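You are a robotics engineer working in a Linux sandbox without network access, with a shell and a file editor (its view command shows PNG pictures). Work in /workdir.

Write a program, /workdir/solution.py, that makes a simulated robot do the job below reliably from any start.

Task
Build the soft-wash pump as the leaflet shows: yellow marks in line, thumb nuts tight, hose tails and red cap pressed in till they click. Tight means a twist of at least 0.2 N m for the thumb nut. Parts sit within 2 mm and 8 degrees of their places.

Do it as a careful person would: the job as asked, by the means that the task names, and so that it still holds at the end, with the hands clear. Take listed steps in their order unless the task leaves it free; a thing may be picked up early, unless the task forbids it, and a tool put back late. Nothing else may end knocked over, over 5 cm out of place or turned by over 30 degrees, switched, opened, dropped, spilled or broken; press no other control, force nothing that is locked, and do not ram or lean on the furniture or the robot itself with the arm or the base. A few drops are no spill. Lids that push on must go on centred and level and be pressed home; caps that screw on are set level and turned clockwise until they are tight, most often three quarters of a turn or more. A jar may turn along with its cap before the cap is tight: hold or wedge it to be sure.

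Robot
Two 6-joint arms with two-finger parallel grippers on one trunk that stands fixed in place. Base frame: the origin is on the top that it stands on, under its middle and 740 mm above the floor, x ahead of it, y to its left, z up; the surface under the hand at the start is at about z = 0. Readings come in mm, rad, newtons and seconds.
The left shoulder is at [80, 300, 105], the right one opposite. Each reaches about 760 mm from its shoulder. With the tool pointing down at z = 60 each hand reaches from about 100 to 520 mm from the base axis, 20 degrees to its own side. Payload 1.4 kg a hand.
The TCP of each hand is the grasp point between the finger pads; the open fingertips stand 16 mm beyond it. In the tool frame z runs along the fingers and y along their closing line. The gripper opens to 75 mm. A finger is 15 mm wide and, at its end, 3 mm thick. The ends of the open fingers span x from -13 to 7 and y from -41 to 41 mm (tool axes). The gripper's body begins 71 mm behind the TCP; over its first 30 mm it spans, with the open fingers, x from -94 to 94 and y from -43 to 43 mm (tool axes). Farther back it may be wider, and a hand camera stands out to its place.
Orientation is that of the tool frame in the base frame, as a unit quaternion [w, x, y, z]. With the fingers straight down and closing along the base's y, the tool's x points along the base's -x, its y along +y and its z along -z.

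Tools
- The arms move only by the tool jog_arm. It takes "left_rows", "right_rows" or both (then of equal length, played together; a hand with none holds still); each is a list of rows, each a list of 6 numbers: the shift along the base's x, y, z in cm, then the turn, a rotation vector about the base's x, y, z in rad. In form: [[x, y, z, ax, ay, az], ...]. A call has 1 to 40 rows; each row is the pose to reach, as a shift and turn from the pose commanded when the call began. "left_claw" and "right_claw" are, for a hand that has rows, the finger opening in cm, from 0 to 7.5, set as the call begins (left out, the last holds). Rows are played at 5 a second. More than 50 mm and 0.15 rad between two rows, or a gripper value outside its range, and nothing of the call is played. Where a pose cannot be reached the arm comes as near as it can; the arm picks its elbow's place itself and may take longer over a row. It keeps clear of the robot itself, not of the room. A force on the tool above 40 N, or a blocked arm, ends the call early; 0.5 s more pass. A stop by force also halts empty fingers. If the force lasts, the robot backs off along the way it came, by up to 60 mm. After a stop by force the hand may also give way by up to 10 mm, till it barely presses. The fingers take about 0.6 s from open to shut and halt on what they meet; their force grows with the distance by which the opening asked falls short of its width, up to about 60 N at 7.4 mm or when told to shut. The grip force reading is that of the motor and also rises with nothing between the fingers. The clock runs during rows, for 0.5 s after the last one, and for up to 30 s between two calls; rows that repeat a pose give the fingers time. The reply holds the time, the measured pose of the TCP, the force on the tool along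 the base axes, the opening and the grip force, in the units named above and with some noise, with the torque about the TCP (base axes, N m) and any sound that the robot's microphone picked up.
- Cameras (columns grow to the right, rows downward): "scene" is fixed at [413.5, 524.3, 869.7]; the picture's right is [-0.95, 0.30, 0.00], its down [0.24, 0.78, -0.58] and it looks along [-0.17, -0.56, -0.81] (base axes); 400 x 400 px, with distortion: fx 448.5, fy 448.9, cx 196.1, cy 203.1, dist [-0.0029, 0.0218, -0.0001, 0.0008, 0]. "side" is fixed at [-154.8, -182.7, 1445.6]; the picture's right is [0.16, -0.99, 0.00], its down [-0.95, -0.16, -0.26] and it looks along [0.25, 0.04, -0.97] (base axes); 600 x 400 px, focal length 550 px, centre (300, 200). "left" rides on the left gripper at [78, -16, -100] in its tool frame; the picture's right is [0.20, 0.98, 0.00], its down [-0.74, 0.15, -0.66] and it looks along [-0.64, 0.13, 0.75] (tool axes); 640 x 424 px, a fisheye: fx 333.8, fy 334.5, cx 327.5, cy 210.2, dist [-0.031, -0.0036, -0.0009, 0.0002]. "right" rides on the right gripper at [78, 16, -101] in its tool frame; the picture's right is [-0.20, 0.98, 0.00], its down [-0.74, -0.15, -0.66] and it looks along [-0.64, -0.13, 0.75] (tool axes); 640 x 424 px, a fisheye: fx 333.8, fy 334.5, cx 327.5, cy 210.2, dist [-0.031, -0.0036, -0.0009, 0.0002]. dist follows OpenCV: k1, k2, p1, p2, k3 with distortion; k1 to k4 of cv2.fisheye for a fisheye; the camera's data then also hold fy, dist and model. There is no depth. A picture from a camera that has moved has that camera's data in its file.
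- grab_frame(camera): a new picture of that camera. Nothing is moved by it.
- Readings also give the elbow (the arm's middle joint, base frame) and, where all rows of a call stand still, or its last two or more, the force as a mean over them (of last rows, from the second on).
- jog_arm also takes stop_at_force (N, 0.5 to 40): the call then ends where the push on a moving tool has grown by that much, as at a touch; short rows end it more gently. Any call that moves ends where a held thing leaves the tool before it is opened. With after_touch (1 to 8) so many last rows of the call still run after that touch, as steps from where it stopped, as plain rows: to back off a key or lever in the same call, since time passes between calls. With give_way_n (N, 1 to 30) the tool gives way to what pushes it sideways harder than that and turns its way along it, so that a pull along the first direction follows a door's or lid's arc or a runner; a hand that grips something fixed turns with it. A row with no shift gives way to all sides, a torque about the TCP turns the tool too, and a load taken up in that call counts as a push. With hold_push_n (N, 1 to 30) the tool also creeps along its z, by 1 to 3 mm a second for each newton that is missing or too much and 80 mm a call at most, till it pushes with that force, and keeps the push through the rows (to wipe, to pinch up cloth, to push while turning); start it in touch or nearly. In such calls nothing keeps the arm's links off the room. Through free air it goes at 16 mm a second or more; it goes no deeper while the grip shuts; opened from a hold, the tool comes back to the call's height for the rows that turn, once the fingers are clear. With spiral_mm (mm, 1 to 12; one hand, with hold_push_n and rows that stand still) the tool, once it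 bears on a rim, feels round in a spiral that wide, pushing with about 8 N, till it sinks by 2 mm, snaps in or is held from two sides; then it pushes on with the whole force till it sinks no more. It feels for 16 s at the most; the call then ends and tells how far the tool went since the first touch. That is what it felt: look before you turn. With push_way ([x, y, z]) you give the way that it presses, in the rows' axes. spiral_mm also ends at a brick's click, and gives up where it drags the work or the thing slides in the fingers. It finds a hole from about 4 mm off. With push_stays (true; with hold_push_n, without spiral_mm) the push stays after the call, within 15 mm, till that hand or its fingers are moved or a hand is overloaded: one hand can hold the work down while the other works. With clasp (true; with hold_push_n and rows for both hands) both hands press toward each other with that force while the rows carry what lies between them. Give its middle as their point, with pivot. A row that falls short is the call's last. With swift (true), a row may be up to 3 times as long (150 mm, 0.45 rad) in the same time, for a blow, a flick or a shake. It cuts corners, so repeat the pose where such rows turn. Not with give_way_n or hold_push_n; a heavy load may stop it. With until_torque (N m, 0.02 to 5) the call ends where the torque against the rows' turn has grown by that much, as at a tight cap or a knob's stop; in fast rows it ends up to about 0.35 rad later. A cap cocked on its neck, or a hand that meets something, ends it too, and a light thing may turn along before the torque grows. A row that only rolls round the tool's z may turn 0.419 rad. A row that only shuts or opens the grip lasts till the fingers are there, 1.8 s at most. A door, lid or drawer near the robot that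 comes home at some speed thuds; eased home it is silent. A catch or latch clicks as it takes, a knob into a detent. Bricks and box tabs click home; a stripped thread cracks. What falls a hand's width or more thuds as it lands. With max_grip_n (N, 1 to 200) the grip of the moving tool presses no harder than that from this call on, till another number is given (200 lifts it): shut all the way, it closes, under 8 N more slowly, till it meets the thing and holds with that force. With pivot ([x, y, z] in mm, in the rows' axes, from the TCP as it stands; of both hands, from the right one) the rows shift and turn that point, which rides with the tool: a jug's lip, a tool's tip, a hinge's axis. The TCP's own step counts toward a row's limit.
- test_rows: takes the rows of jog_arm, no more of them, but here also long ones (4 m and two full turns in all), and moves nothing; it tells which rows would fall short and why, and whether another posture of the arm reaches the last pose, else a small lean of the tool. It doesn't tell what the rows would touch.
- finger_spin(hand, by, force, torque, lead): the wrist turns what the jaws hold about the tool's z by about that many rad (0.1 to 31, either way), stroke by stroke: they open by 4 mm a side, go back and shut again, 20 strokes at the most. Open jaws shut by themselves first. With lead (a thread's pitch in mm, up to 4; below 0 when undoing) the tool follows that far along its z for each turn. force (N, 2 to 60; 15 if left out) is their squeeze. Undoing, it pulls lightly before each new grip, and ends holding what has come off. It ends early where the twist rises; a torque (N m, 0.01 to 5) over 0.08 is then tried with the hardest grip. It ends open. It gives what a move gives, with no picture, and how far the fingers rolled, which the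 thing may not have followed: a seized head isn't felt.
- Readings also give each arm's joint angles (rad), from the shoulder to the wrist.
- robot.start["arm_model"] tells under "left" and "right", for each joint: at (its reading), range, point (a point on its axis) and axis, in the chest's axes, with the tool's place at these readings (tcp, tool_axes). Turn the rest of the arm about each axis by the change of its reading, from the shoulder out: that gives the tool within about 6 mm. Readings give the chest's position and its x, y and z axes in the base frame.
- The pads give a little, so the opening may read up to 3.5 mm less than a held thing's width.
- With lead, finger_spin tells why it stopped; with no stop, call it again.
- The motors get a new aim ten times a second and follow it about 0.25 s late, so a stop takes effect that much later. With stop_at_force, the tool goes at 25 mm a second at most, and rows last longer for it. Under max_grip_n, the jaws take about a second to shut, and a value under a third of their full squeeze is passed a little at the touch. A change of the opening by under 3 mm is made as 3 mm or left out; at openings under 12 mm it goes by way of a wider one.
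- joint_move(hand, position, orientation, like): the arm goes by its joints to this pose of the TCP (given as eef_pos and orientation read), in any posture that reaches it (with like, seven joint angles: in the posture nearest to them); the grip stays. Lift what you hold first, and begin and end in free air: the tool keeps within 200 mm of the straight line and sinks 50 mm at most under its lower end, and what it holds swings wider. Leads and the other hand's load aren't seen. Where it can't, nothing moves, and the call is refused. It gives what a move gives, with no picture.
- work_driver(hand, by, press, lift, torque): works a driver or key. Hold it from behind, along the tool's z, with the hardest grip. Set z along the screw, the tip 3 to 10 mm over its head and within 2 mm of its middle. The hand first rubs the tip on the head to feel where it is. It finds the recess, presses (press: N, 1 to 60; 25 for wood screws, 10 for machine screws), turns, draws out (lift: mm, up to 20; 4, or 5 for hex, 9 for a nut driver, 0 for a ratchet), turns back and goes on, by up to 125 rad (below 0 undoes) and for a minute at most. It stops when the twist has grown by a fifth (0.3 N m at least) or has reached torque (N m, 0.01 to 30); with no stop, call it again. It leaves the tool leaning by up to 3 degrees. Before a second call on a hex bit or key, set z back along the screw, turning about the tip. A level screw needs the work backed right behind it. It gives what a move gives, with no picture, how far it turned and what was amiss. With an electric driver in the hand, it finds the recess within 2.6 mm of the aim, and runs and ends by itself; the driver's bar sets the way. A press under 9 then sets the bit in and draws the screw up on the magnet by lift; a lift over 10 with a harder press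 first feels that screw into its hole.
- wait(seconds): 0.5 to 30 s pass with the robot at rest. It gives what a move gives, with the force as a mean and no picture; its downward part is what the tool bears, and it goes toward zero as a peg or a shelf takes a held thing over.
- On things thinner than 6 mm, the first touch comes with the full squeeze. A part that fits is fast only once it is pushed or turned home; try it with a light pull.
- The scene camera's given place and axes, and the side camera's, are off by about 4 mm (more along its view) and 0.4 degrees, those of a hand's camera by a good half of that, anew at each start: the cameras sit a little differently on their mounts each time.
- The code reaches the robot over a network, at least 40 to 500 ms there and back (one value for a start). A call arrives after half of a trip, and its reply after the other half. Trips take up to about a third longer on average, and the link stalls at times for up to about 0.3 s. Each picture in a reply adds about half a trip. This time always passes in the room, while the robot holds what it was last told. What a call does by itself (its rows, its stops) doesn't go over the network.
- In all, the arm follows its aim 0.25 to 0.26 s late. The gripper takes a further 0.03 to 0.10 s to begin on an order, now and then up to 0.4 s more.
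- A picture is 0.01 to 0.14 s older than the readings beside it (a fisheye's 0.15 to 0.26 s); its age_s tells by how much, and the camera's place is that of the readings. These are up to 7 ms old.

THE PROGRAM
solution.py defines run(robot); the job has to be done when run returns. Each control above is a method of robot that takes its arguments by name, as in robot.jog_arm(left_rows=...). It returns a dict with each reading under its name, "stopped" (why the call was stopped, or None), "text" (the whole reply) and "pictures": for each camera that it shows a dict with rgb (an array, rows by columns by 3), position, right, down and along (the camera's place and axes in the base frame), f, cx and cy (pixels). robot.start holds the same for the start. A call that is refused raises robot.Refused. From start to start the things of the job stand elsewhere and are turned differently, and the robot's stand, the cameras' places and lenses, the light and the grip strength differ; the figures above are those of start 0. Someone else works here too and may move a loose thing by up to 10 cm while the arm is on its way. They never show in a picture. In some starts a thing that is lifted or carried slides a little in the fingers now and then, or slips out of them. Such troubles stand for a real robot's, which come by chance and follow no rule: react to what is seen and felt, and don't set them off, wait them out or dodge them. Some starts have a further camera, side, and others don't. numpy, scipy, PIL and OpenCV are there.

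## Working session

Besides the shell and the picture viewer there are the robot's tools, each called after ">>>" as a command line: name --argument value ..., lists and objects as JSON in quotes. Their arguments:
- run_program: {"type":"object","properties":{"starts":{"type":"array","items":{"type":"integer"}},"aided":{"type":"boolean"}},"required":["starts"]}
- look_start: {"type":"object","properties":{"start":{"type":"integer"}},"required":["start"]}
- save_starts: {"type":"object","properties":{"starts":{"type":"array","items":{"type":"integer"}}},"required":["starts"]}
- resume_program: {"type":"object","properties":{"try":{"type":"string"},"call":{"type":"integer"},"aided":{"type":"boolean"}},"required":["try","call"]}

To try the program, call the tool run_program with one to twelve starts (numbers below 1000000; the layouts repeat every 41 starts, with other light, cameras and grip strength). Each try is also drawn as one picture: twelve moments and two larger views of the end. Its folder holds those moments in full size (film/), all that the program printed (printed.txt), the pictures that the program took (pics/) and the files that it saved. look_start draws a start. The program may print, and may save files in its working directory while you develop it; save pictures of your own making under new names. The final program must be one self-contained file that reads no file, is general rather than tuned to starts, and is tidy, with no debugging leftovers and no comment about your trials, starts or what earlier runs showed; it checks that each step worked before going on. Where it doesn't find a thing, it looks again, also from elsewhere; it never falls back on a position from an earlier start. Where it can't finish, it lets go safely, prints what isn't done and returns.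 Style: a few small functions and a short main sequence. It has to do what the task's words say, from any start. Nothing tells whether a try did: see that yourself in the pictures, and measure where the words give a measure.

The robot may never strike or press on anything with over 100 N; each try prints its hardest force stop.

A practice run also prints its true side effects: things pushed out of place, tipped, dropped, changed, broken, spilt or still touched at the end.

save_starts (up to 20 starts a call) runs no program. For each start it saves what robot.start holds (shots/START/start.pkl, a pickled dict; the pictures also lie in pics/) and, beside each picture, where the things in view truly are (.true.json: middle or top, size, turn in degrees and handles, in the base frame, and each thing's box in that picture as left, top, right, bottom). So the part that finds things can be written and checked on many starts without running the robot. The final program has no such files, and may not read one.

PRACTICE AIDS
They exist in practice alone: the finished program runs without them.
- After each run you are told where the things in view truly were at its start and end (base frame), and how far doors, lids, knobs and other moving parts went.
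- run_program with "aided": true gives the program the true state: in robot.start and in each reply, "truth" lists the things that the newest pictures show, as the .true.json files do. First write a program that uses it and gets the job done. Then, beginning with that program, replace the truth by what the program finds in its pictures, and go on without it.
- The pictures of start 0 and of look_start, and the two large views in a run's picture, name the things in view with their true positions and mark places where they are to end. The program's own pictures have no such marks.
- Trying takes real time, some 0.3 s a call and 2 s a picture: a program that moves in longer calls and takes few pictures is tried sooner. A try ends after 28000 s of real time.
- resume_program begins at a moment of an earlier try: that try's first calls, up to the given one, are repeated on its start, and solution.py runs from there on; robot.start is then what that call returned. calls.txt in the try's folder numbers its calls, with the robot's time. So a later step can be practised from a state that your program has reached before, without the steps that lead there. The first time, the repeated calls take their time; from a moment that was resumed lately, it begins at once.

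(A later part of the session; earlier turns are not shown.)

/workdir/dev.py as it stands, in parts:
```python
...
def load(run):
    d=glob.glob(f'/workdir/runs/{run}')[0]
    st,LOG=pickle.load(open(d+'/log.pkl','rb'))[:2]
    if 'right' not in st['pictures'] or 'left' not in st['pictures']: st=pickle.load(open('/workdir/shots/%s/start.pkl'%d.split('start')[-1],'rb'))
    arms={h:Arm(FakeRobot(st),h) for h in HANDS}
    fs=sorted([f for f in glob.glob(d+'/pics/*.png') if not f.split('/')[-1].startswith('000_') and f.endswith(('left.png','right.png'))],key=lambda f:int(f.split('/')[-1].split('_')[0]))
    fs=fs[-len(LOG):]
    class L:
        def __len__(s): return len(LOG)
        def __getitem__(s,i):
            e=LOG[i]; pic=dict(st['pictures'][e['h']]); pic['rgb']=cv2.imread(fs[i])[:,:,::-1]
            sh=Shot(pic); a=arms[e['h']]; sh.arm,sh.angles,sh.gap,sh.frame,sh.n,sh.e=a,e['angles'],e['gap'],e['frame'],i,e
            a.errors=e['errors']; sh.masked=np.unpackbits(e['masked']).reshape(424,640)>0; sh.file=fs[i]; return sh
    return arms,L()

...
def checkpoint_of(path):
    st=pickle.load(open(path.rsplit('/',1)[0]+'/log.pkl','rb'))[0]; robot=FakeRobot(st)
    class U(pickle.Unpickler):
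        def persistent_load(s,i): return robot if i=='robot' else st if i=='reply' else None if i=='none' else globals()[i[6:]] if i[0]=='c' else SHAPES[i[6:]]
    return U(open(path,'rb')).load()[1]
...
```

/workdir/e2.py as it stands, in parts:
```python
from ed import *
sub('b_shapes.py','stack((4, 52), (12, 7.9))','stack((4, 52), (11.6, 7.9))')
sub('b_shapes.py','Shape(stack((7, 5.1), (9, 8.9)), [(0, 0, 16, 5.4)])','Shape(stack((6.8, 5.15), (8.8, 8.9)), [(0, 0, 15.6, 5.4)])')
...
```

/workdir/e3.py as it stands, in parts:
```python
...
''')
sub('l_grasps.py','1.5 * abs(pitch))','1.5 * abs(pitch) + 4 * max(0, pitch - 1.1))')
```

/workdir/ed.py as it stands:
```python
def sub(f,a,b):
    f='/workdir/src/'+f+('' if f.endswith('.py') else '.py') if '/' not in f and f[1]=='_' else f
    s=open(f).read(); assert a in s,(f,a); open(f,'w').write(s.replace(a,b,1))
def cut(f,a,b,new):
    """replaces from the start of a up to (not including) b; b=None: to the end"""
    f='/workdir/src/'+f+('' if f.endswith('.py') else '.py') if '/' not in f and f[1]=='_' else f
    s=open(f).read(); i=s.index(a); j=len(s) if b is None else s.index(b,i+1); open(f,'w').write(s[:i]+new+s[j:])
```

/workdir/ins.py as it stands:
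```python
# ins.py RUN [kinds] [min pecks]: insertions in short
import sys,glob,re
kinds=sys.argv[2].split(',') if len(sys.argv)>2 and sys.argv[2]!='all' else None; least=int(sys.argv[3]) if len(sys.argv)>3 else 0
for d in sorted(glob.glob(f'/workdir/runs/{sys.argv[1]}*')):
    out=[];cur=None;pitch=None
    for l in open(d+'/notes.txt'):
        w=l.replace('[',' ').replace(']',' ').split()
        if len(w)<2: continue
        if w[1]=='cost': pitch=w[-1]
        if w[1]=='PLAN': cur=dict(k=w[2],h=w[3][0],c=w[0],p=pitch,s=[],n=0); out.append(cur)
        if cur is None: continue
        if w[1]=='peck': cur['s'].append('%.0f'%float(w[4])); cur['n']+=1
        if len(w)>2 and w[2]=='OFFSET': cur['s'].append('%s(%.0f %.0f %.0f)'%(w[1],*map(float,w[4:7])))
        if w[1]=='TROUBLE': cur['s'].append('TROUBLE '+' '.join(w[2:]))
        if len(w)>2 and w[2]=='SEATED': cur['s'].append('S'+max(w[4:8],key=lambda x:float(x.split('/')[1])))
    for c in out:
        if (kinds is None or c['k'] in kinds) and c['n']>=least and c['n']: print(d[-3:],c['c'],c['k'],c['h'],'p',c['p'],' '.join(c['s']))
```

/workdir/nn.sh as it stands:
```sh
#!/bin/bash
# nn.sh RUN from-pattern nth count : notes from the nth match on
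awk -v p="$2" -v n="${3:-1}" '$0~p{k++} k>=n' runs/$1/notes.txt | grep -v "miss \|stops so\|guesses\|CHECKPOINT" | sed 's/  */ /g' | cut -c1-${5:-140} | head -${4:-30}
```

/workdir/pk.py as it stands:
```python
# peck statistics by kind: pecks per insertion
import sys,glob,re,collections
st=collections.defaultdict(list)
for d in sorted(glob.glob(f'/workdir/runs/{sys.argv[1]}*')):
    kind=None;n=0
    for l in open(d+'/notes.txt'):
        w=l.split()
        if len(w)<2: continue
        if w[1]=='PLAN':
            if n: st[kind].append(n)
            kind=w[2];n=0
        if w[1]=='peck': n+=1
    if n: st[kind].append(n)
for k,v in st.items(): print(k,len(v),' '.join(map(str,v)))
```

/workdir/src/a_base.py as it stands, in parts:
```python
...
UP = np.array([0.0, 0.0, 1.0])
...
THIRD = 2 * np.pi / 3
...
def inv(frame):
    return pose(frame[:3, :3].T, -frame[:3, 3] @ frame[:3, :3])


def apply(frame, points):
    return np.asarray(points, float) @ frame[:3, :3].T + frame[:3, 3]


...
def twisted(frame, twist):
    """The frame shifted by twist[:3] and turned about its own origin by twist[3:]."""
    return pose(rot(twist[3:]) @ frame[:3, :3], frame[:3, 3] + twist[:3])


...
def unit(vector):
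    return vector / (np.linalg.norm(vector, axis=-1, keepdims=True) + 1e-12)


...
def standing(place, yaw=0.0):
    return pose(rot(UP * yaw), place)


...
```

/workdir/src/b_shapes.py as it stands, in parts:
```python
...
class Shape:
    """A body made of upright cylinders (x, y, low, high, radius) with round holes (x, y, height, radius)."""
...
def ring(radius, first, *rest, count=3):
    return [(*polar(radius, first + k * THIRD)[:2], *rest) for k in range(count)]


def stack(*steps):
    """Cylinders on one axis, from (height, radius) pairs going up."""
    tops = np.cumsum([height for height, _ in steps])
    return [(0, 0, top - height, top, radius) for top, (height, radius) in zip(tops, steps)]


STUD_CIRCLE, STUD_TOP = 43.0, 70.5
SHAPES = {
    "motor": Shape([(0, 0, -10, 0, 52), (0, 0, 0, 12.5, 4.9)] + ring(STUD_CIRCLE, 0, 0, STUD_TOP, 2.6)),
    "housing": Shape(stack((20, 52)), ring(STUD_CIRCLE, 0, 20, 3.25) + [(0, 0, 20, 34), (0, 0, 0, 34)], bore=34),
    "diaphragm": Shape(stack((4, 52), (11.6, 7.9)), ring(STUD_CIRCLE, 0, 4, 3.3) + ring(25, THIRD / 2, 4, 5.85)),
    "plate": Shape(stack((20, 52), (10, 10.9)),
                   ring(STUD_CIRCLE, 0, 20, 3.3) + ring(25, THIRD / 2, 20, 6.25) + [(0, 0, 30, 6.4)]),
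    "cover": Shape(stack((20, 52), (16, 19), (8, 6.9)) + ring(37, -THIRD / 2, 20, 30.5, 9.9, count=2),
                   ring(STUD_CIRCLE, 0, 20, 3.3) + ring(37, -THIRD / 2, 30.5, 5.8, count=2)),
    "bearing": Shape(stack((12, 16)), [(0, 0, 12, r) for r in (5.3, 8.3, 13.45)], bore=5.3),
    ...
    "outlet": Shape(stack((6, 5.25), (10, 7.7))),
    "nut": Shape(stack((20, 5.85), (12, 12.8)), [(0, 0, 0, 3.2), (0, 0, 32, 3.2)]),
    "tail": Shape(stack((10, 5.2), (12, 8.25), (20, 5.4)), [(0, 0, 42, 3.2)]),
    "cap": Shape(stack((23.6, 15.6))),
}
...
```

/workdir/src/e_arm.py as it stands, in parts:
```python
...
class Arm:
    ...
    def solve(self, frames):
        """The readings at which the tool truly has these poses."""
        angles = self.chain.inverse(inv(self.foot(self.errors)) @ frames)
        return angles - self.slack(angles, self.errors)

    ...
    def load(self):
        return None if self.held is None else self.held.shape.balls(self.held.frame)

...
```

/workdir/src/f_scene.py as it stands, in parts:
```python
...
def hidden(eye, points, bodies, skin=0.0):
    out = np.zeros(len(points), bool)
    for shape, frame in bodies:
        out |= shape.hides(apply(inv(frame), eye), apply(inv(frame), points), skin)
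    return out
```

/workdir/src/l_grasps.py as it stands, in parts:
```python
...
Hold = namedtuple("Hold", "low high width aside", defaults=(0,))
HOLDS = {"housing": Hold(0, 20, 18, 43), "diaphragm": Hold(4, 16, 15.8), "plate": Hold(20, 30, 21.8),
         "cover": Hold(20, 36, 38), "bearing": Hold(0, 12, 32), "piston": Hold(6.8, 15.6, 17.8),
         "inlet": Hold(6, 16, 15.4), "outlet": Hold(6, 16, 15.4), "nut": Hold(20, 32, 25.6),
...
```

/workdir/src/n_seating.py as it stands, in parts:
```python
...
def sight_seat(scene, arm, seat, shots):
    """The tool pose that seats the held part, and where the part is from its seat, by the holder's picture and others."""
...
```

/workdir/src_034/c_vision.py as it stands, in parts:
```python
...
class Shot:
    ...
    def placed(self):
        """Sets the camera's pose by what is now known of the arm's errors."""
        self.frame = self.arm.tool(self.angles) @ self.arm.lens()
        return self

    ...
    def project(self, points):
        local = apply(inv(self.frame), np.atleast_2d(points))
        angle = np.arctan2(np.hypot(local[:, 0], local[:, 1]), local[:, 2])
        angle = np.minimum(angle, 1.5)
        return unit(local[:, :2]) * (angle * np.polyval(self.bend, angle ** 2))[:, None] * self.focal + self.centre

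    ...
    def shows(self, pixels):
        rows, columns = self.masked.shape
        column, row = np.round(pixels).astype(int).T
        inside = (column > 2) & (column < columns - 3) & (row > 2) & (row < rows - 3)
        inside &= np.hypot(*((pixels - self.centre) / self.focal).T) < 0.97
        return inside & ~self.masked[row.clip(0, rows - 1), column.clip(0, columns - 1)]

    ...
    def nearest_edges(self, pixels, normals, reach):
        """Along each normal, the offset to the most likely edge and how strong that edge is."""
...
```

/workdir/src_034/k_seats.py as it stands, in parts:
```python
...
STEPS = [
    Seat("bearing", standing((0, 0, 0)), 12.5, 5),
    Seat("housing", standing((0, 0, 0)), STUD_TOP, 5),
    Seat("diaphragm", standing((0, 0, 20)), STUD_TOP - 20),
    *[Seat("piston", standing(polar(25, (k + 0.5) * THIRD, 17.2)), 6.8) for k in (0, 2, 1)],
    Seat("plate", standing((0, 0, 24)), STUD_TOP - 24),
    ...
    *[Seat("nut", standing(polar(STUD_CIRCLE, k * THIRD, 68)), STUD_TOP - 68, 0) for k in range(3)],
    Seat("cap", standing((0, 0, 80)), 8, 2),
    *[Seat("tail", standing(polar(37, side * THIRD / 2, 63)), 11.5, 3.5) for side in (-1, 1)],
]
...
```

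```bash
cd /workdir && ./nn.sh 036_start167 "#220 pump" 1 28 150; python3 show.py 036_start167 220-225 -c 160 -s 3 -n 3
```

```text
c875 #220 pump [ 0.6 -0.5 0.4 0.1 -0.3 0.7] sh 0.78/479
c875 #221 pump [ 0.5 -2. -2.7 0.4 0.3 0.8] sh 0.60/506
c875 #220 part [-0.1 0.1 -0.3 0.1 -0.1 0. ] sh 0.94/62 sh 0.94/62
c875 #221 part [ 0.6 0.3 1.3 0. -0.2 0. ] sh 0.55/93 sh 0.66/94
c875 #220 OFFSET nut [ 0.2 -0.5 -0.6] [ -0.5 1.1 109. ] step [ 0.6 0. 1.1 0.1 -0.3 0. ] [ 5.6 1.3 -0.2]
c876 peck [-0.1 0.1 -1. ] [0. 0. 0.] [5.7 1.9 1.8]
c877 peck [-0.4 -0.5 -1.6] [-0.5 -0.4 0. ] [-3.3 -1.3 -2.8]
c880 #222 pump [-0.2 -0.7 -0.6 0.1 -0.2 0.5] sh 0.78/474
c880 #223 pump [ 1. -2.2 -3. 0.6 -0. 0.6] sh 0.64/506
c880 #222 part [-0.3 0.1 -0.9 -0.1 -0.2 -0. ] sh 0.95/62 sh 0.95/62
c880 #223 part [-0.2 0.5 0.1 -0.3 -0.2 -0. ] sh 0.69/94 sh 0.69/94
c880 #222 OFFSET nut [ 0.3 0.1 -0.5] [ 0. -0.4 108.6] step [-0. 0. -0. -0.1 -0.2 -0. ] [ 0.1 0.4 -0.6]
c884 #224 pump [-0.2 -0.6 -0.3 -0.1 -0.4 0.5] sh 0.75/470
c884 #225 pump [ 0.7 -2.1 -2.8 0.4 0.1 0.7] sh 0.61/507
c884 #224 part [-0.1 0.1 -0.7 -0.2 -0.2 -0. ] sh 0.94/63 sh 0.94/63
c884 #225 part [-0.1 0.6 0.1 -0.2 -0.2 -0. ] sh 0.72/95 sh 0.69/94
c884 #224 OFFSET nut [ 0.3 0.4 -0.8] [ 0.6 -1.1 108.3] step [ 0.1 0.1 -0. -0.1 -0.2 -0. ] [6.9 3.6 4.2]
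c888 #226 pump [-0.8 0. -0.3 -0.2 -0.2 0.4] sh 0.75/469
c888 #227 pump [ 1.7 -2.6 -3.4 0.5 -0.5 0.6] sh 0.64/511
c888 #226 part [-0.1 0.1 -0.7 -0.2 -0.2 -0. ] sh 0.94/63 sh 0.94/62
c888 #227 part [-0.2 0.3 -0.2 -0.1 0.1 0. ] sh 0.61/95 sh 0.61/95
c888 #226 OFFSET nut [ 0.4 0.6 -0.9] [ 0.5 -1.2 108.3] step [-0.1 0. -0.2 -0.1 -0. -0. ] [-0.9 -2. 0.4]
c893 #228 pump [-0.2 -0.5 -0.2 -0. -0.1 -0.4] sh 0.75/421
c893 #229 pump [ 0.3 -1.9 -2.7 0.4 0.4 0.5] sh 0.64/526
c893 #228 part [-0.2 -0. -0.8 -0.1 -0.1 -0. ] sh 0.92/62 sh 0.92/62
c893 #229 part [-0.5 0.4 0.5 0.2 0. 0. ] sh 0.90/96 sh 0.90/96
c893 #228 OFFSET nut [-1.3 1.4 13. ] [ -0.1 -1.1 110.1] step [-0.2 -0.2 0.3 0. 0.1 -0. ] [-0.7 -0.6 -1.6]
c894 peck [-0.2 0.5 -0.8] [ 0. -0. 0.] [-2.4 -0.9 -0.1]
```

View /workdir/v/a.png

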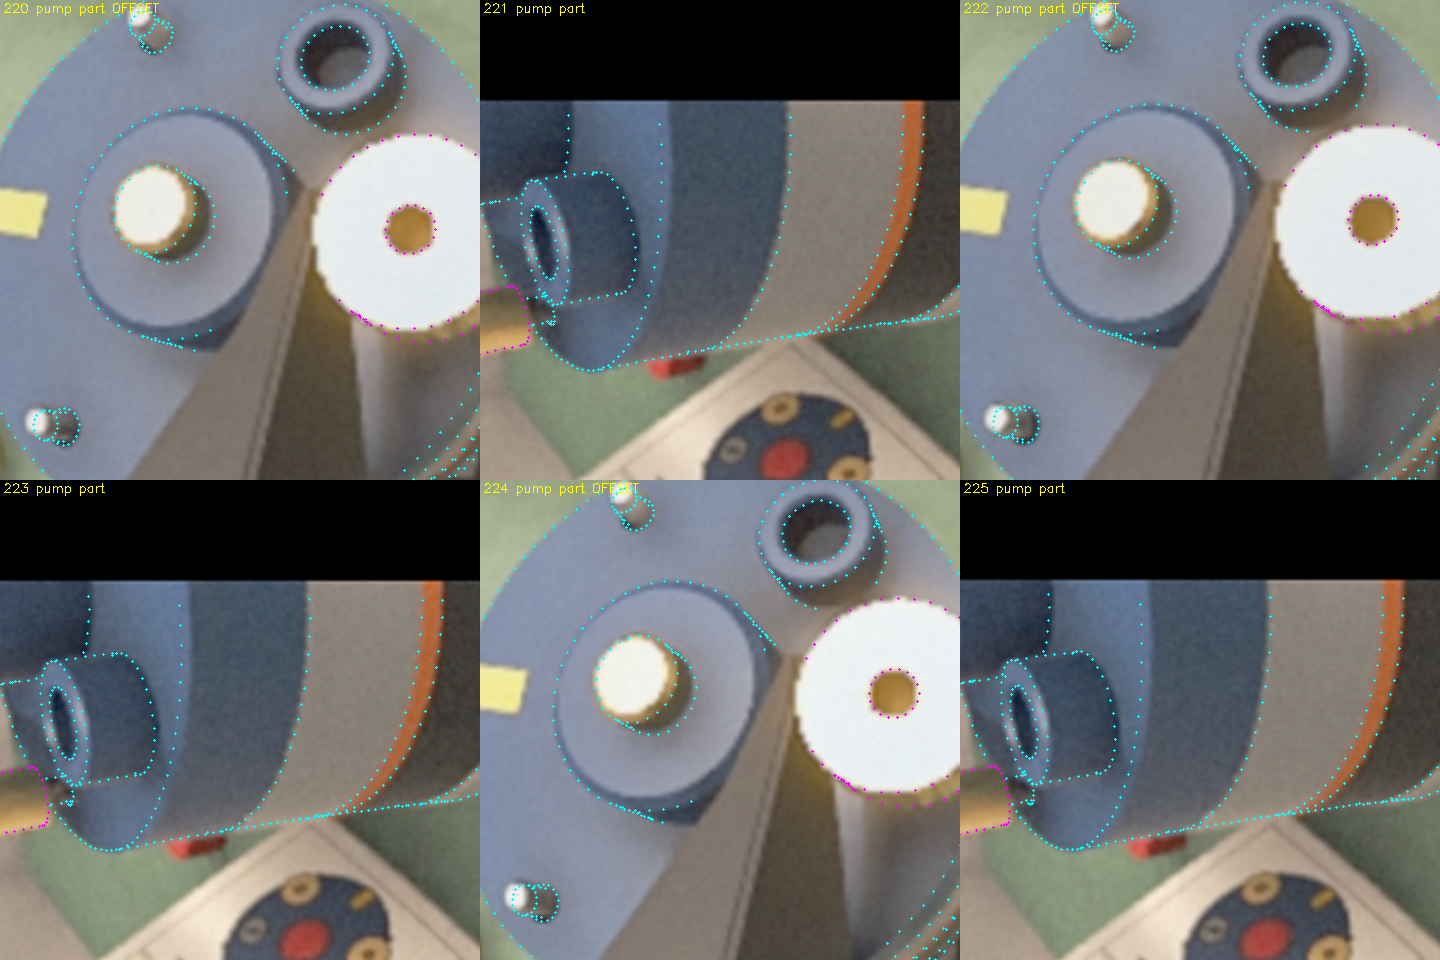

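```bash
cd /workdir && python3 - <<'E'
import json,glob
seen={}
for f in sorted(glob.glob('shots/*/pics/*.true.json'))[:40]:
    d=json.load(open(f)); d=d if isinstance(d,list) else d.get('things',d)
    for t in d:
        k=(t['name'],round(t.get('tilt',0)/20))
        if k not in seen: seen[k]=t
for k,t in sorted(seen.items()): print({a:b for a,b in t.items() if a not in('box',)})
E
```

```text
{'name': 'cam bearing', 'centre': [169.0, -188.0, 6.0], 'size': [32.0, 32.0, 12.0], 'yaw': 81.0, 'tilt': 0, 'foot_top_z': [0.0, 12.0]}
{'name': 'diaphragm piston', 'centre': [439.0, -160.0, 8.0], 'size': [18.0, 18.0, 16.0], 'yaw': -177.0, 'tilt': 0, 'foot_top_z': [0.0, 16.0]}
{'name': 'diaphragm plate', 'centre': [184.0, 131.0, 8.0], 'size': [102.0, 104.0, 16.0], 'yaw': -32.0, 'tilt': 0, 'foot_top_z': [0.0, 16.0]}
{'name': 'drive housing', 'centre': [132.0, -71.0, 10.0], 'size': [102.0, 104.0, 20.0], 'yaw': -18.0, 'tilt': 0, 'foot_top_z': [0.0, 20.0]}
{'name': 'hose tail', 'centre': [365.0, 42.0, 25.0], 'size': [17.0, 17.0, 42.0], 'yaw': -81.0, 'tilt': 0, 'foot_top_z': [4.0, 46.0]}
{'name': 'hose tail', 'centre': [530.0, -379.0, 8.0], 'size': [17.0, 17.0, 42.0], 'yaw': 0.0, 'tilt': 98, 'foot_top_z': [-3.0, 20.0]}
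{'name': 'inlet valve', 'centre': [90.0, -172.0, 8.0], 'size': [16.0, 16.0, 16.0], 'yaw': -23.0, 'tilt': 0, 'foot_top_z': [0.0, 16.0]}
{'name': 'outlet valve', 'centre': [290.0, 22.0, 8.0], 'size': [16.0, 16.0, 16.0], 'yaw': 2.0, 'tilt': 0, 'foot_top_z': [0.0, 16.0]}
{'name': 'pump cover', 'centre': [357.0, 222.0, 22.0], 'size': [102.0, 104.0, 44.0], 'yaw': 23.0, 'tilt': 0, 'foot_top_z': [0.0, 44.0]}
{'name': 'thumb nut', 'centre': [385.0, -214.0, 13.0], 'size': [26.0, 26.0, 32.0], 'yaw': -133.0, 'tilt': 90, 'foot_top_z': [0.0, 26.0]}
{'name': 'valve plate', 'centre': [419.0, 39.0, 15.0], 'size': [102.0, 104.0, 30.0], 'yaw': -80.0, 'tilt': 0, 'foot_top_z': [0.0, 30.0]}
```

```bash
cd /workdir && cat > q15.py <<'E'
import glob,numpy as np,collections
H=collections.defaultdict(list)
for d in sorted(glob.glob('/workdir/runs/036*')):
    k=None
    for l in open(d+'/notes.txt'):
        w=l.replace('[',' ').replace(']',' ').split()
        if len(w)<2: continue
        if w[1]=='PLAN': k=w[2]
        if w[1]=='peck': H[k].append(float(w[4]))
for k,v in H.items():
    h=np.histogram(v,np.arange(-7,5.1,0.5))[0]; print('%-10s'%k,' '.join('%3d'%x for x in h))
print(' '*10,' '.join('%3s'%('%d'%x if x==int(x) else '') for x in np.arange(-7,5,0.5)))
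E
python3 q15.py; python3 show.py 036_start175 160-161 -c 150 -s 5 -n 2
```

```text
bearing      0   0   0   3   0   0   2   5   2   5   0   1   0   1   5  14  19  21   8   0   0   0   0   0
housing      1   1   2   2   1   0   0   1   0   0   1   0   0   0   0   0   0   0   0   0   0   0   0   0
diaphragm    2   0   3   1   3   1   1   0   0   0   0   0   0   0   1   1   1   0   0   0   0   0   0   0
piston       5   2   4   7   6   8   5   1   1   2   1   3   7   5   3   0   0   0   0   0   0   0   0   0
plate        1   3   1   1   1   1   0   0   0   1   0   0   0   0   1   0   0   0   0   0   0   0   0   0
inlet        0   2   9   7  10   3   4   0   1   1   0  10  11  10   1   0   0   0   0   0   0   0   0   0
outlet       0   0   3   2   3   1   2   1   0   1   0   2   3   1   1   1   0   0   0   0   0   0   0   0
cover        0   1   2   0   1   1   1   0   0   1   4   1   2   0   0   0   0   0   0   0   0   0   0   0
nut          0   0   0   0   0   0   0   1   4  12  15  69 140  31  12  12  19  47  21   1   0   0   0   0
cap          1   3   3   2   0   1   0   0   0   0   0   0   0   2   1   0   0   0   0   0   0   0   0   0
tail         1   0   0   1   2   1   0   2   5   3   5  17  60  95  92  41  19  27  31  20  21  18  12   4
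            -7      -6      -5      -4      -3      -2      -1       0       1       2       3       4    
```

View /workdir/v/a.png

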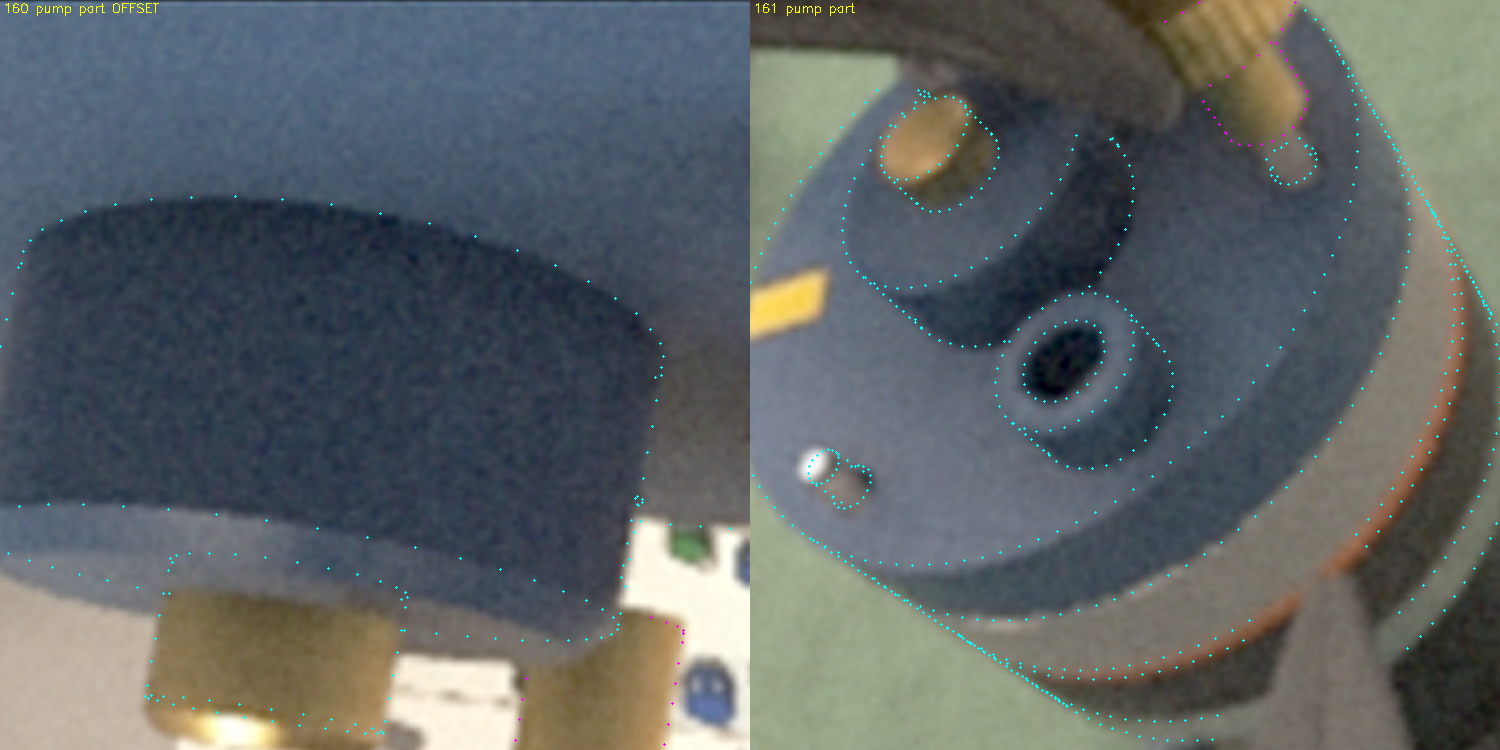

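```bash
cd /workdir && cat > rims2.py <<'E'
# measures each rim of the built pump in logged pictures
from dev import *
import collections
want=int(sys.argv[1]); data=[]
for d in sorted(glob.glob('runs/036_*')):
    arms,L=load(d.split('/')[-1]); k=0
    LOG=pickle.load(open(d+'/log.pkl','rb'))[1]
    idx=[i for i,e in enumerate(LOG) if e.get('fits') and len(e['fits'][0][0])==want and float(e['text'][0].split('sh ')[-1].split('/')[0])>0.55 and e['text'][0].startswith('pump')]
    seen=[]
    for i in idx:
        if any(np.abs(LOG[i]['angles']-q).max()<0.15 for q in seen): continue
        seen.append(LOG[i]['angles']); data.append((L[i],[(SHAPES[k],a) for k,a in LOG[i]['fits'][0][0]],LOG[i]['fits'][0][1],LOG[i]['draw'][0]))
print(len(data))
bodies=data[0][1]; rims=[]
for b,(s,a) in enumerate(bodies):
    name=next(k for k in SHAPES if SHAPES[k] is s)
    for x,y,lo,hi,r in s.solids:
        for z in (lo,hi): rims.append((name,b,x,y,z,r))
    if name=='cover':
        for x,y,z,r in ring(37,-THIRD/2,30.5,5.8,count=2): rims.append((name,b,x,y,z,r))
keys=sorted({(n,round(z,1),round(r,2)) for n,b,x,y,z,r in rims}); P={k:np.zeros(2) for k in keys}
frames=[f for _,_,f,_ in data]
for it,reach in enumerate((5,4,3,2,2)):
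    N=2*len(keys); A=np.eye(N)*0.3; B=-0.3*np.concatenate([P[k] for k in keys]); per=[]; cnt=collections.Counter()
    for (shot,bs,_,drawn),F in zip(data,frames):
        J=[];O=[];W=[]; eye=shot.frame[:3,3]
        for n,b,x,y,z,r in rims:
            key=(n,round(z,1),round(r,2)); j=keys.index(key); dz,dr=P[key]; T=F@bs[b][1]
            an=np.linspace(0,2*np.pi,int(12+2*r),endpoint=False); c=np.c_[np.cos(an),np.sin(an),0*an]
            p0=apply(T,c*r+(x,y,z)); ok=shot.shows(shot.project(p0))&~hidden(eye,p0,[(s,F@a) for s,a in bs],0.35)
            ok&=np.linalg.norm(shot.project(p0)[:,None]-drawn[None],axis=2).min(1)<2 if len(drawn) else False
            if not ok.any(): continue
            c=c[ok]; p=apply(T,c*(r+dr)+(x,y,z+dz)); px=shot.project(p); t=unit(shot.project(p+0.1*np.cross(UP,c)@T[:3,:3].T)-px); nn=t[:,::-1]*(-1,1)
            o,st=shot.nearest_edges(px,nn,reach); sl=np.stack([((shot.project(p+0.1*e)-px)*nn).sum(1)*10 for e in np.eye(3)],1)
            row=np.zeros((len(p),6+N)); row[:,:3]=sl; row[:,3:6]=np.cross(p-F[:3,3],sl); row[:,6+2*j]=sl@T[:3,2]; row[:,7+2*j]=(sl*(c@T[:3,:3].T)).sum(1)
            w=np.clip((st-2)/8,0,1)/(1+(o/(0.5*reach))**2)**2; J.append(row);O.append(o);W.append(w); cnt[key]+=w.sum()
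        J,O,W=np.vstack(J),np.concatenate(O),np.concatenate(W); H=J.T@(J*W[:,None]); g=J.T@(W*O); Hp=np.linalg.inv(H[:6,:6]+np.diag([.1]*3+[3000]*3))
        A+=H[6:,6:]-H[6:,:6]@Hp@H[:6,6:]; B+=g[6:]-H[6:,:6]@Hp@g[:6]; per.append((Hp,H[:6,6:],g[:6]))
    for key,c in ((('housing',20.0,52.0),0),(('diaphragm',0.0,52.0),0),(('plate',20.0,52.0),0),(('plate',20.0,52.0),1),(('housing',0.0,52.0),0)):
        if key in keys: j=2*keys.index(key)+c; A[j,j]+=1e4; B[j]-=1e4*P[key][c]
    x=np.linalg.solve(A,B)
    for j,k in enumerate(keys): P[k]=P[k]+x[2*j:2*j+2]
    frames=[twisted(F,Hp@(g-Hx@x)) for F,(Hp,Hx,g) in zip(frames,per)]
for k in keys:
    if cnt[k]>15: print(k,'-> z %.2f r %.2f'%(k[1]+P[k][0],k[2]+P[k][1]),int(cnt[k]))
E
timeout 500 python3 rims2.py 13
```

```text
55
('cover', np.float64(0.0), np.float64(52.0)) -> z 0.03 r 52.02 1229
('cover', np.float64(20.0), np.float64(9.9)) -> z 18.26 r 9.64 599
('cover', np.float64(20.0), np.float64(19.0)) -> z 17.91 r 18.82 453
('cover', np.float64(20.0), np.float64(52.0)) -> z 17.89 r 51.98 1969
('cover', 30.5, 5.8) -> z 29.50 r 5.63 757
('cover', np.float64(30.5), np.float64(9.9)) -> z 29.26 r 9.80 841
('cover', np.float64(36.0), np.float64(6.9)) -> z 35.98 r 6.84 302
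('cover', np.float64(36.0), np.float64(19.0)) -> z 33.99 r 19.09 675
('cover', np.float64(44.0), np.float64(6.9)) -> z 42.67 r 6.88 415
('diaphragm', np.float64(0.0), np.float64(52.0)) -> z -0.00 r 52.24 952
('diaphragm', np.float64(4.0), np.float64(52.0)) -> z 4.15 r 52.28 872
('housing', np.float64(0.0), np.float64(52.0)) -> z 0.00 r 51.89 1066
('housing', np.float64(20.0), np.float64(52.0)) -> z 20.00 r 52.24 952
('motor', np.float64(-10.0), np.float64(52.0)) -> z -10.76 r 51.79 790
('motor', np.float64(0.0), np.float64(52.0)) -> z 0.08 r 51.93 1067
('motor', np.float64(70.5), np.float64(2.6)) -> z 69.62 r 2.63 408
('plate', np.float64(0.0), np.float64(52.0)) -> z 0.15 r 52.28 872
('plate', np.float64(20.0), np.float64(52.0)) -> z 20.00 r 52.00 1225
```

```bash
cd /workdir && python3 - <<'E'
from ed import *
sub('b_shapes','''Shape(stack((20, 52), (16, 19), (8, 6.9)) + ring(37, -THIRD / 2, 20, 30.5, 9.9, count=2),
                   ring(STUD_CIRCLE, 0, 20, 3.3) + ring(37, -THIRD / 2, 30.5, 5.8, count=2)),''','''Shape(stack((18, 52), (16, 19), (9, 6.9)) + ring(37, -THIRD / 2, 18, 29.5, 9.8, count=2),
                   ring(STUD_CIRCLE, 0, 18, 3.3) + ring(37, -THIRD / 2, 29.5, 5.65, count=2)),''')
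sub('b_shapes','43.0, 70.5','43.0, 70.0')
sub('b_shapes','(0, 0, -10, 0, 52)','(0, 0, -10.7, 0, 52)')
sub('l_grasps','"cover": Hold(20, 36, 38)','"cover": Hold(18, 34, 38)')
sub('rims2.py','30.5,5.8','29.5,5.65')
E
(timeout 500 python3 rims2.py 17 > v/r17.txt; timeout 300 python3 rims2.py 1 > v/r1.txt) & (timeout 500 python3 rims2.py 18 > v/r18.txt;  timeout 300 python3 rims2.py 19 > v/r19.txt;  timeout 300 python3 rims2.py 12 > v/r12.txt); wait; sed 's/np.float64//g' v/r17.txt | grep -v "^('diaph\|^('hous\|^('plate"; sed 's/np.float64//g' v/r18.txt v/r19.txt | grep "tail\|^[0-9]"; sed 's/np.float64//g' v/r1.txt v/r12.txt
```

```text
58
('cap', (0.0), (15.6)) -> z -0.35 r 14.80 452
('cap', (23.6), (15.6)) -> z 22.82 r 15.85 791
('cover', (0.0), (52.0)) -> z 0.00 r 51.99 1588
('cover', (18.0), (9.8)) -> z 18.46 r 9.75 316
('cover', (18.0), (19.0)) -> z 17.67 r 18.80 335
('cover', (18.0), (52.0)) -> z 17.76 r 51.99 1181
('cover', 29.5, 5.65) -> z 29.26 r 5.60 856
('cover', (29.5), (9.8)) -> z 29.11 r 9.90 982
('cover', (34.0), (19.0)) -> z 33.93 r 19.09 449
('inlet', (6.0), (5.25)) -> z 6.02 r 5.25 64
('inlet', (6.0), (7.7)) -> z 6.03 r 7.70 73
('motor', (-10.7), (52.0)) -> z -11.58 r 51.12 475
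('motor', (0.0), (52.0)) -> z 0.14 r 51.86 871
('nut', (0.0), (5.85)) -> z 0.10 r 6.11 79
('nut', (20.0), (5.85)) -> z 19.04 r 6.11 139
('nut', (20.0), (12.8)) -> z 20.13 r 12.57 1638
('nut', (32.0), (12.8)) -> z 31.93 r 12.56 3363
35
('tail', (22.0), (5.4)) -> z 21.93 r 5.78 152
('tail', (22.0), (8.25)) -> z 20.92 r 8.49 289
('tail', (42.0), (5.4)) -> z 42.20 r 5.16 322
19
('tail', (22.0), (5.4)) -> z 22.27 r 5.77 139
('tail', (22.0), (8.25)) -> z 21.17 r 8.51 284
('tail', (42.0), (5.4)) -> z 42.35 r 5.19 449
46
('diaphragm', (0.0), (52.0)) -> z -0.00 r 52.35 982
('diaphragm', (4.0), (52.0)) -> z 4.18 r 52.31 1025
('housing', (0.0), (52.0)) -> z 0.00 r 52.15 857
('housing', (20.0), (52.0)) -> z 20.00 r 52.35 982
('inlet', (6.0), (7.7)) -> z 6.09 r 7.77 531
('inlet', (16.0), (7.7)) -> z 15.78 r 7.86 616
('motor', (-10.7), (52.0)) -> z -10.36 r 52.20 562
('motor', (0.0), (52.0)) -> z 0.15 r 52.21 866
('motor', (70.0), (2.6)) -> z 70.27 r 2.56 472
('outlet', (6.0), (7.7)) -> z 6.16 r 7.82 164
('outlet', (16.0), (7.7)) -> z 15.80 r 7.70 192
('plate', (0.0), (52.0)) -> z 0.18 r 52.31 1025
('plate', (20.0), (10.9)) -> z 20.06 r 10.55 153
('plate', (20.0), (52.0)) -> z 20.00 r 52.00 1551
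('plate', (30.0), (10.9)) -> z 29.46 r 11.11 237Traceback (most recent call last):
  File "/workdir/rims2.py", line 8, in <module>
    idx=[i for i,e in enumerate(LOG) if e.get('fits') and len(e['fits'][0][0])==want and float(e['text'][0].split('sh ')[-1].split('/')[0])>0.55 and e['text'][0].startswith('pump')]
                                                                                         ~~~~~^^^^^^^^^^^^^^^^^^^^^^^^^^^^^^^^^^^^^^^^^^^^^
ValueError: could not convert string to float: 'INSPECT bearing bearing [ 0.8 -1.9 -1.8] 0.00 0.70 0.35'
```

```bash
cd /workdir && python3 pk.py 034 | grep "tail\|nut\|bearing"; python3 show.py 036_start170 337-338 356-357 305-306 -c 130 -s 3.8 -n 2
```

```text
bearing 13 2 3 2 2 2 10 25 1 1 1 1 10 3
nut 18 5 3 2 20 3 2 26 2 16 5 18 2 2 2 2 2 7 2
tail 6 1 2 2 4 2 1
```

View /workdir/v/a.png

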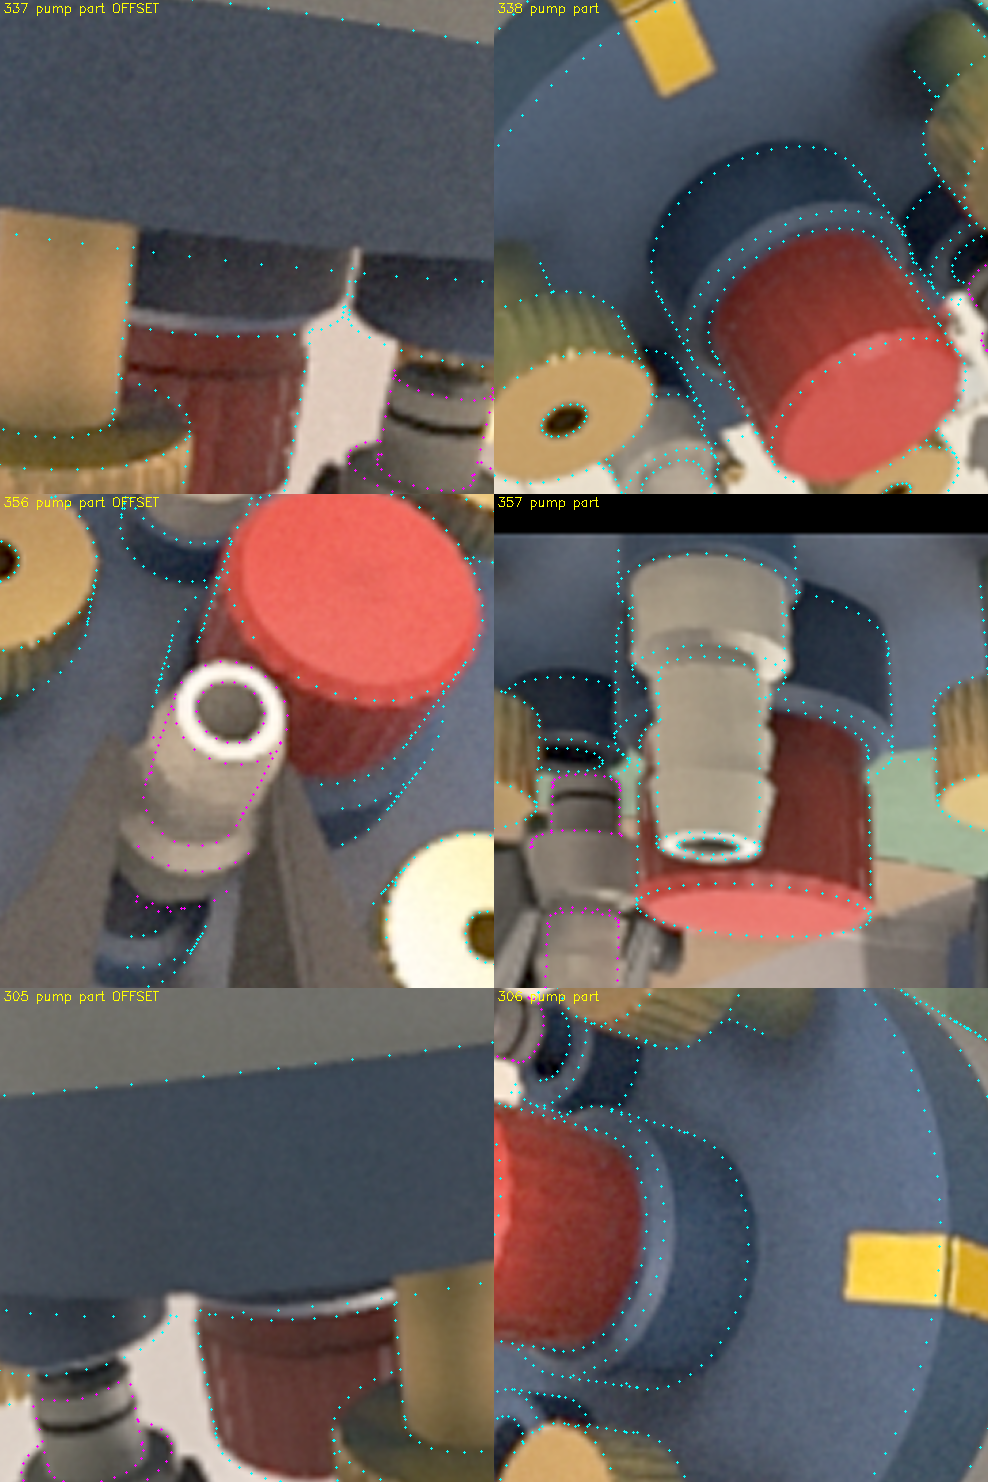

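```bash
cd /workdir && sed -n 1,110p src_034/n_seating.py | cut -c1-150; python3 ins.py 034 tail 0 | cut -c1-200
```

```text
# ---------------------------------------------------------------- seating a part

def sight_pump(scene, shot):
    """The pose of the pump in a picture from close by."""
    arm = shot.arm
    others = [(arm.held.shape, arm.tool() @ arm.held.frame)] if arm.held else []
    start = search_edges(shot, scene.built, scene.motor.frame, 12, others)[0]
    fit = fit_edges([shot], scene.built, start, [3, 3, 3, 0.012, 0.012, 0.012], (5, 4, 3, 2, 2), others, scene.motor.frame)
    note(shot, 'pump', between(scene.motor.frame, fit.frame) * DEG, fit, draw=[(scene.built, fit.frame, others)])
    return fit


def sight_seat(scene, shot, seat, touching=False):
    """The tool pose that seats the held part, by a picture of the pump, and how high the part is over its seat.

    The part's distance from the camera is known least, and a touch on the rim of its guide corrects that.
    """
    arm, fit = shot.arm, sight_pump(scene, shot)
    part = arm.tool() @ arm.held.frame
    if fit.share > 0.55 and not touching:
        scene.motor.sightings.append(Sighting(shot, fit))
    target = fit.frame @ seat.frame
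    offset = inv(target) @ part
    note(shot, 'OFFSET', seat.kind, offset[:3, 3] - UP * seat.lead, rotvec(offset[:3, :3]) * 57.3, arm.force)
    if touching and abs(offset[2, 3] - seat.lead) < 8:
        ray = unit(part[:3, 3] - shot.frame[:3, 3])
        doubt = (40 / HOLDS[seat.kind].width) ** 2 * ray * ray[2] + 0.1 * UP
        slide = doubt * (seat.lead - offset[2, 3]) / (doubt[2] + 0.1)
        note(None, 'touch', slide)
        arm.held.frame = inv(arm.tool()) @ shifted(part, slide)
    yaw = heading(aligned(offset, UP)[:3, 0])
    yaw = np.round(yaw / THIRD) * THIRD if seat.kind in PLATES else yaw
    return target @ standing((0, 0, 0), yaw) @ inv(arm.held.frame), offset[2, 3]


def peck(arm, rim, spots, depth):
    """Dabs the part onto the rim of its guide, each time a little elsewhere; tells whether it sank that deep."""
    for aside in spots:
        heights = (2, 3, 3, 3, 2.5, 2, 1, 0, -1.5, -3, -4.5, -6, -6, -6)
        path = arm.solve(np.array([shifted(rim, aside + UP * height) for height in heights]))
        arm.play([*(path + arm.tremor(np.r_[0, 0.018, 0.015, 0.012, [0.009] * 10])), path[-1]])
        miss = arm.tool()[:3, 3] - rim[:3, 3]
        note(None, 'peck', miss, aside, arm.force)
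        if miss[2] < -depth:
            return True
    return False


def sink(arm, tool, beyond=5.0):
    """Lowers the tool by short steps to beyond the pose, for as long as it follows."""
    for _ in range(12):
        height = arm.tool()[2, 3] - tool[2, 3]
        arm.glide(shifted(tool, UP * max(height - 12, -beyond)), 3)
        if height - 12 < -beyond or arm.tool()[2, 3] - tool[2, 3] > height - 2:
            return


def insert(scene, arm, seat):
    """Brings the held part over its seat and lowers it into or onto its guide."""
    rise = rise_over(seat)
    tool = best_tool(scene, arm, release_frames(scene, seat), rise)
    shot = look_from(scene, arm, arm.solve(shifted(tool, UP * rise)))
    refit_held(scene, shot)
    tool = sight_seat(scene, shot, seat)[0]
    arm.glide(shifted(tool, UP * (seat.lead + 5)))
    arm.settle()
    shot = look(scene, arm)
    tool = sight_seat(scene, shot, seat)[0]
    checkpoint(scene, 'hover%d' % len(scene.built))
    back = unit((shot.frame[:3, 3] - tool[:3, 3]) * (1, 1, 0))
    across = np.cross(UP, back)
    if seat.lead < 5:
        peck(arm, shifted(tool, UP * seat.lead), [3 * across], 0)
        tool = sight_seat(scene, look(scene, arm), seat, touching=True)[0]
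    spots = iter([(0.7 + 0.6 * np.sqrt(k) * np.cos(2.4 * k)) * back + 0.35 * np.sqrt(k) * np.sin(2.4 * k) * across for k in range(40)])
    for tries in (1, 3, 5, 7, 9):
        if peck(arm, shifted(tool, UP * seat.lead), itertools.islice(spots, tries), min(2.5, 0.55 * seat.lead)):
            sink(arm, tool)
            if sight_seat(scene, look(scene, arm), seat)[1] < min(seat.slide + 4, 0.45 * seat.lead):
                return
        tool = sight_seat(scene, look(scene, arm), seat, touching=True)[0]
    raise Trouble(f"the {seat.kind} did not go in")


def height_in_shot(scene, shot, seat):
    """How high the part last built stands over its seat, or None if the shot does not show it there."""
    pump, body = sight_pump(scene, shot).frame, [(SHAPES[seat.kind], ALONE)]
    others = [(shape, pump @ at) for shape, at in scene.built[:-1]]
    fits = [fit_edges([shot], body, shifted(pump @ seat.frame, UP * height), [0.4, 0.4, 3, 0.02, 0.02, 0.02], (3, 2, 2), others)
            for height in (0, 3, 6, 10)]
    fit = max(fits, key=lambda fit: fit.share * (fit.count > 25))
    note(shot, 'SEATED', seat.kind, *['%.1f/%.2f' % ((inv(pump @ seat.frame) @ fit.frame)[2, 3], fit.share) for fit in fits], fit.count, draw=[(body, 
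    return (inv(pump @ seat.frame) @ fit.frame)[2, 3] if fit.share > 0.55 and fit.count > 25 else None


def height_over_seat(scene, arm, seat):
    """The same, from where the hand is and then from elsewhere."""
    height = height_in_shot(scene, look(scene, arm), seat)
    for _ in range(3):
        if height is None:
            postures = view_postures(scene, arm, apply(scene.motor.frame @ seat.frame, UP * 10), (150, 220), (0.6, 1.1))
            if len(postures):
                height = height_in_shot(scene, look_from(scene, arm, postures[0]), seat)
    return height


def fetch(scene, seat):
    """Picks up a part for the seat, by way of stops on the mat if its first grasp won't do; gives the arm."""Traceback (most recent call last):
  File "/workdir/ins.py", line 15, in <module>
    if len(w)>2 and w[2]=='SEATED': cur['s'].append('S'+max(w[4:8],key=lambda x:float(x.split('/')[1])))
                                                        ~~~^^^^^^^^^^^^^^^^^^^^^^^^^^^^^^^^^^^^^^^^^^^^
ValueError: max() iterable argument is empty
```

```bash
cd /workdir && python3 - <<'E'
from ed import *
sub('b_shapes','Shape(stack((20, 5.85), (12, 12.8)),','Shape(stack((20, 6.0), (12, 12.65)),')
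sub('b_shapes','Shape(stack((10, 5.2), (12, 8.25), (20, 5.4)),','Shape(stack((10, 5.2), (11.3, 8.4), (20.7, 5.4)),')
sub('b_shapes','Shape(stack((23.6, 15.6)))','Shape(stack((23.3, 15.6)))')
sub('k_seats','standing((0, 0, 80)), 8, 2','standing((0, 0, 80)), 7, 2')
sub('k_seats','63)), 11.5, 3.5','63)), 10.3, 3.5')
sub('rims2.py',"and float(e['text'][0].split('sh ')[-1].split('/')[0])>0.55 and e['text'][0].startswith('pump')","and e['text'][0].startswith('pump') and float(e['text'][0].split('sh ')[-1].split('/')[0])>0.55")
E
cat > rs.py <<'E'
# rs.py RUN N [most]: sight_seat again, offline, for the hover checkpoint N
from dev import *
import re
def note(shot,*a,**k):
    if V and a[0] in('pump','part'): print('   ',shot.n,a[0],a[1],*['%.2f/%d'%(f.share,f.count) for f in a[2:]])
V='-v' in sys.argv
for d in sorted(glob.glob(f'/workdir/runs/{sys.argv[1]}*')):
  run=d.split('/')[-1]; arms,L=load(run); lines=open(d+'/notes.txt').read().split('\n')
  for N in map(int,sys.argv[2].split(',')):
    if not glob.glob(f'{d}/cp_hover{N}.pkl'): continue
    scene=checkpoint_of(f'{d}/cp_hover{N}.pkl'); seat=STEPS[N-1]; arm=next(a for a in scene.arms if a.held)
    i=max(k for k,l in enumerate(lines) if l.endswith(f'CHECKPOINT hover{N}')); out=[]; last=''
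    for l in lines[i:]:
        w=l.replace('[',' ').replace(']',' ').split()
        if len(w)>1 and w[1] in('TROUBLE','PLAN') or len(w)>2 and w[2]=='SEATED': out.append('FAIL' if w[1]=='TROUBLE' else 'ok'); break
        if len(w)>2 and w[2]=='OFFSET':
            n=int(w[1][1:]); shots=[L[n]]+([L[n+1]] if any(t.startswith('part') for t in L[n+1].e['text']) and L[n+1].arm.name!=arm.name else [])
            for s in shots:
                s.arm=next(a for a in scene.arms if a.name==s.arm.name); s.arm.angles=s.angles; s.arm.gap=s.gap; s.placed()
            off=sight_seat(scene,arm,seat,shots)[1]
            out.append('(%.1f %.1f %.1f|%.1f %.1f %.1f)'%(*map(float,w[4:7]),off[0],off[1],off[2]-seat.lead))
    print(run[-3:],N,seat.kind,' '.join(out[:2]+out[2:][-2:]))
E
timeout 550 python3 rs.py 036 17,18
```

```text
164 17 tail (-3.4 -2.1 1.1|-3.6 -2.1 2.2) (0.7 -0.9 -9.8|0.3 -1.4 -8.3) ok
164 18 tail (0.3 0.6 -1.1|0.1 0.9 -0.1) (0.8 -0.1 -10.1|0.7 0.3 -9.1) ok
166 17 tail (0.7 1.5 0.5|0.9 1.7 1.5) (-0.9 0.9 -10.4|-0.7 1.1 -9.4) ok
166 18 tail (-0.9 -0.3 3.4|-1.0 -0.7 4.2) (0.6 -0.3 6.3|0.5 -0.5 6.8) (-0.2 0.1 -9.3|-0.3 0.0 -9.3) ok
167 17 tail (-1.1 -1.3 6.3|-0.9 -1.3 7.4) (-0.5 0.1 6.3|-0.3 0.1 6.9) (0.2 0.2 -10.1|0.5 0.1 -9.0) ok
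167 18 tail (-0.0 -0.6 2.9|-0.1 -0.7 3.8) (-0.3 0.6 4.8|-0.5 0.5 5.9) (0.1 0.3 -10.1|-0.1 0.4 -8.8) ok
170 17 tail (0.6 -0.2 4.1|0.4 -0.0 4.1) (0.5 -0.9 5.1|0.0 -0.6 4.8) (0.0 0.2 -10.2|-0.0 0.0 -9.3) ok
170 18 tail (-3.1 -1.4 2.2|-3.0 -1.7 3.2) (3.4 1.1 6.3|3.4 0.6 6.9) (-0.1 1.0 -9.7|-0.0 0.5 -8.8) ok
172 17 tail (-0.4 0.4 1.0|-0.2 0.6 1.8) (-0.5 0.9 -9.2|-0.1 0.8 -8.8) ok
172 18 tail (-0.3 1.7 4.0|-0.4 1.3 5.3) (1.6 -0.6 -8.2|0.8 0.0 -6.3) ok
174 17 tail (-1.3 -0.4 2.5|-1.0 -0.1 3.8) (0.4 0.4 3.9|0.3 0.3 5.0) (0.8 0.2 3.8|0.9 0.3 5.1) FAIL
175 17 tail (-0.7 -1.4 -1.4|-0.7 -0.9 0.1) (-1.6 -2.1 5.5|-1.5 -2.1 6.3) (-0.6 0.0 6.2|-0.4 0.2 7.4) FAIL
176 17 tail (-0.4 -0.7 0.5|-0.6 -0.7 1.8) (-0.0 -0.5 -8.2|-0.2 -0.7 -6.9) ok
177 17 tail (-2.0 -0.2 3.2|-2.1 -0.3 4.0) (0.6 -0.2 -8.5|0.4 -0.5 -7.5) ok
177 18 tail (-1.1 1.2 2.3|-1.2 1.4 3.2) (-0.9 -0.2 3.8|-1.2 0.1 4.8) (0.2 0.8 -9.8|-0.1 1.0 -8.1) ok
```

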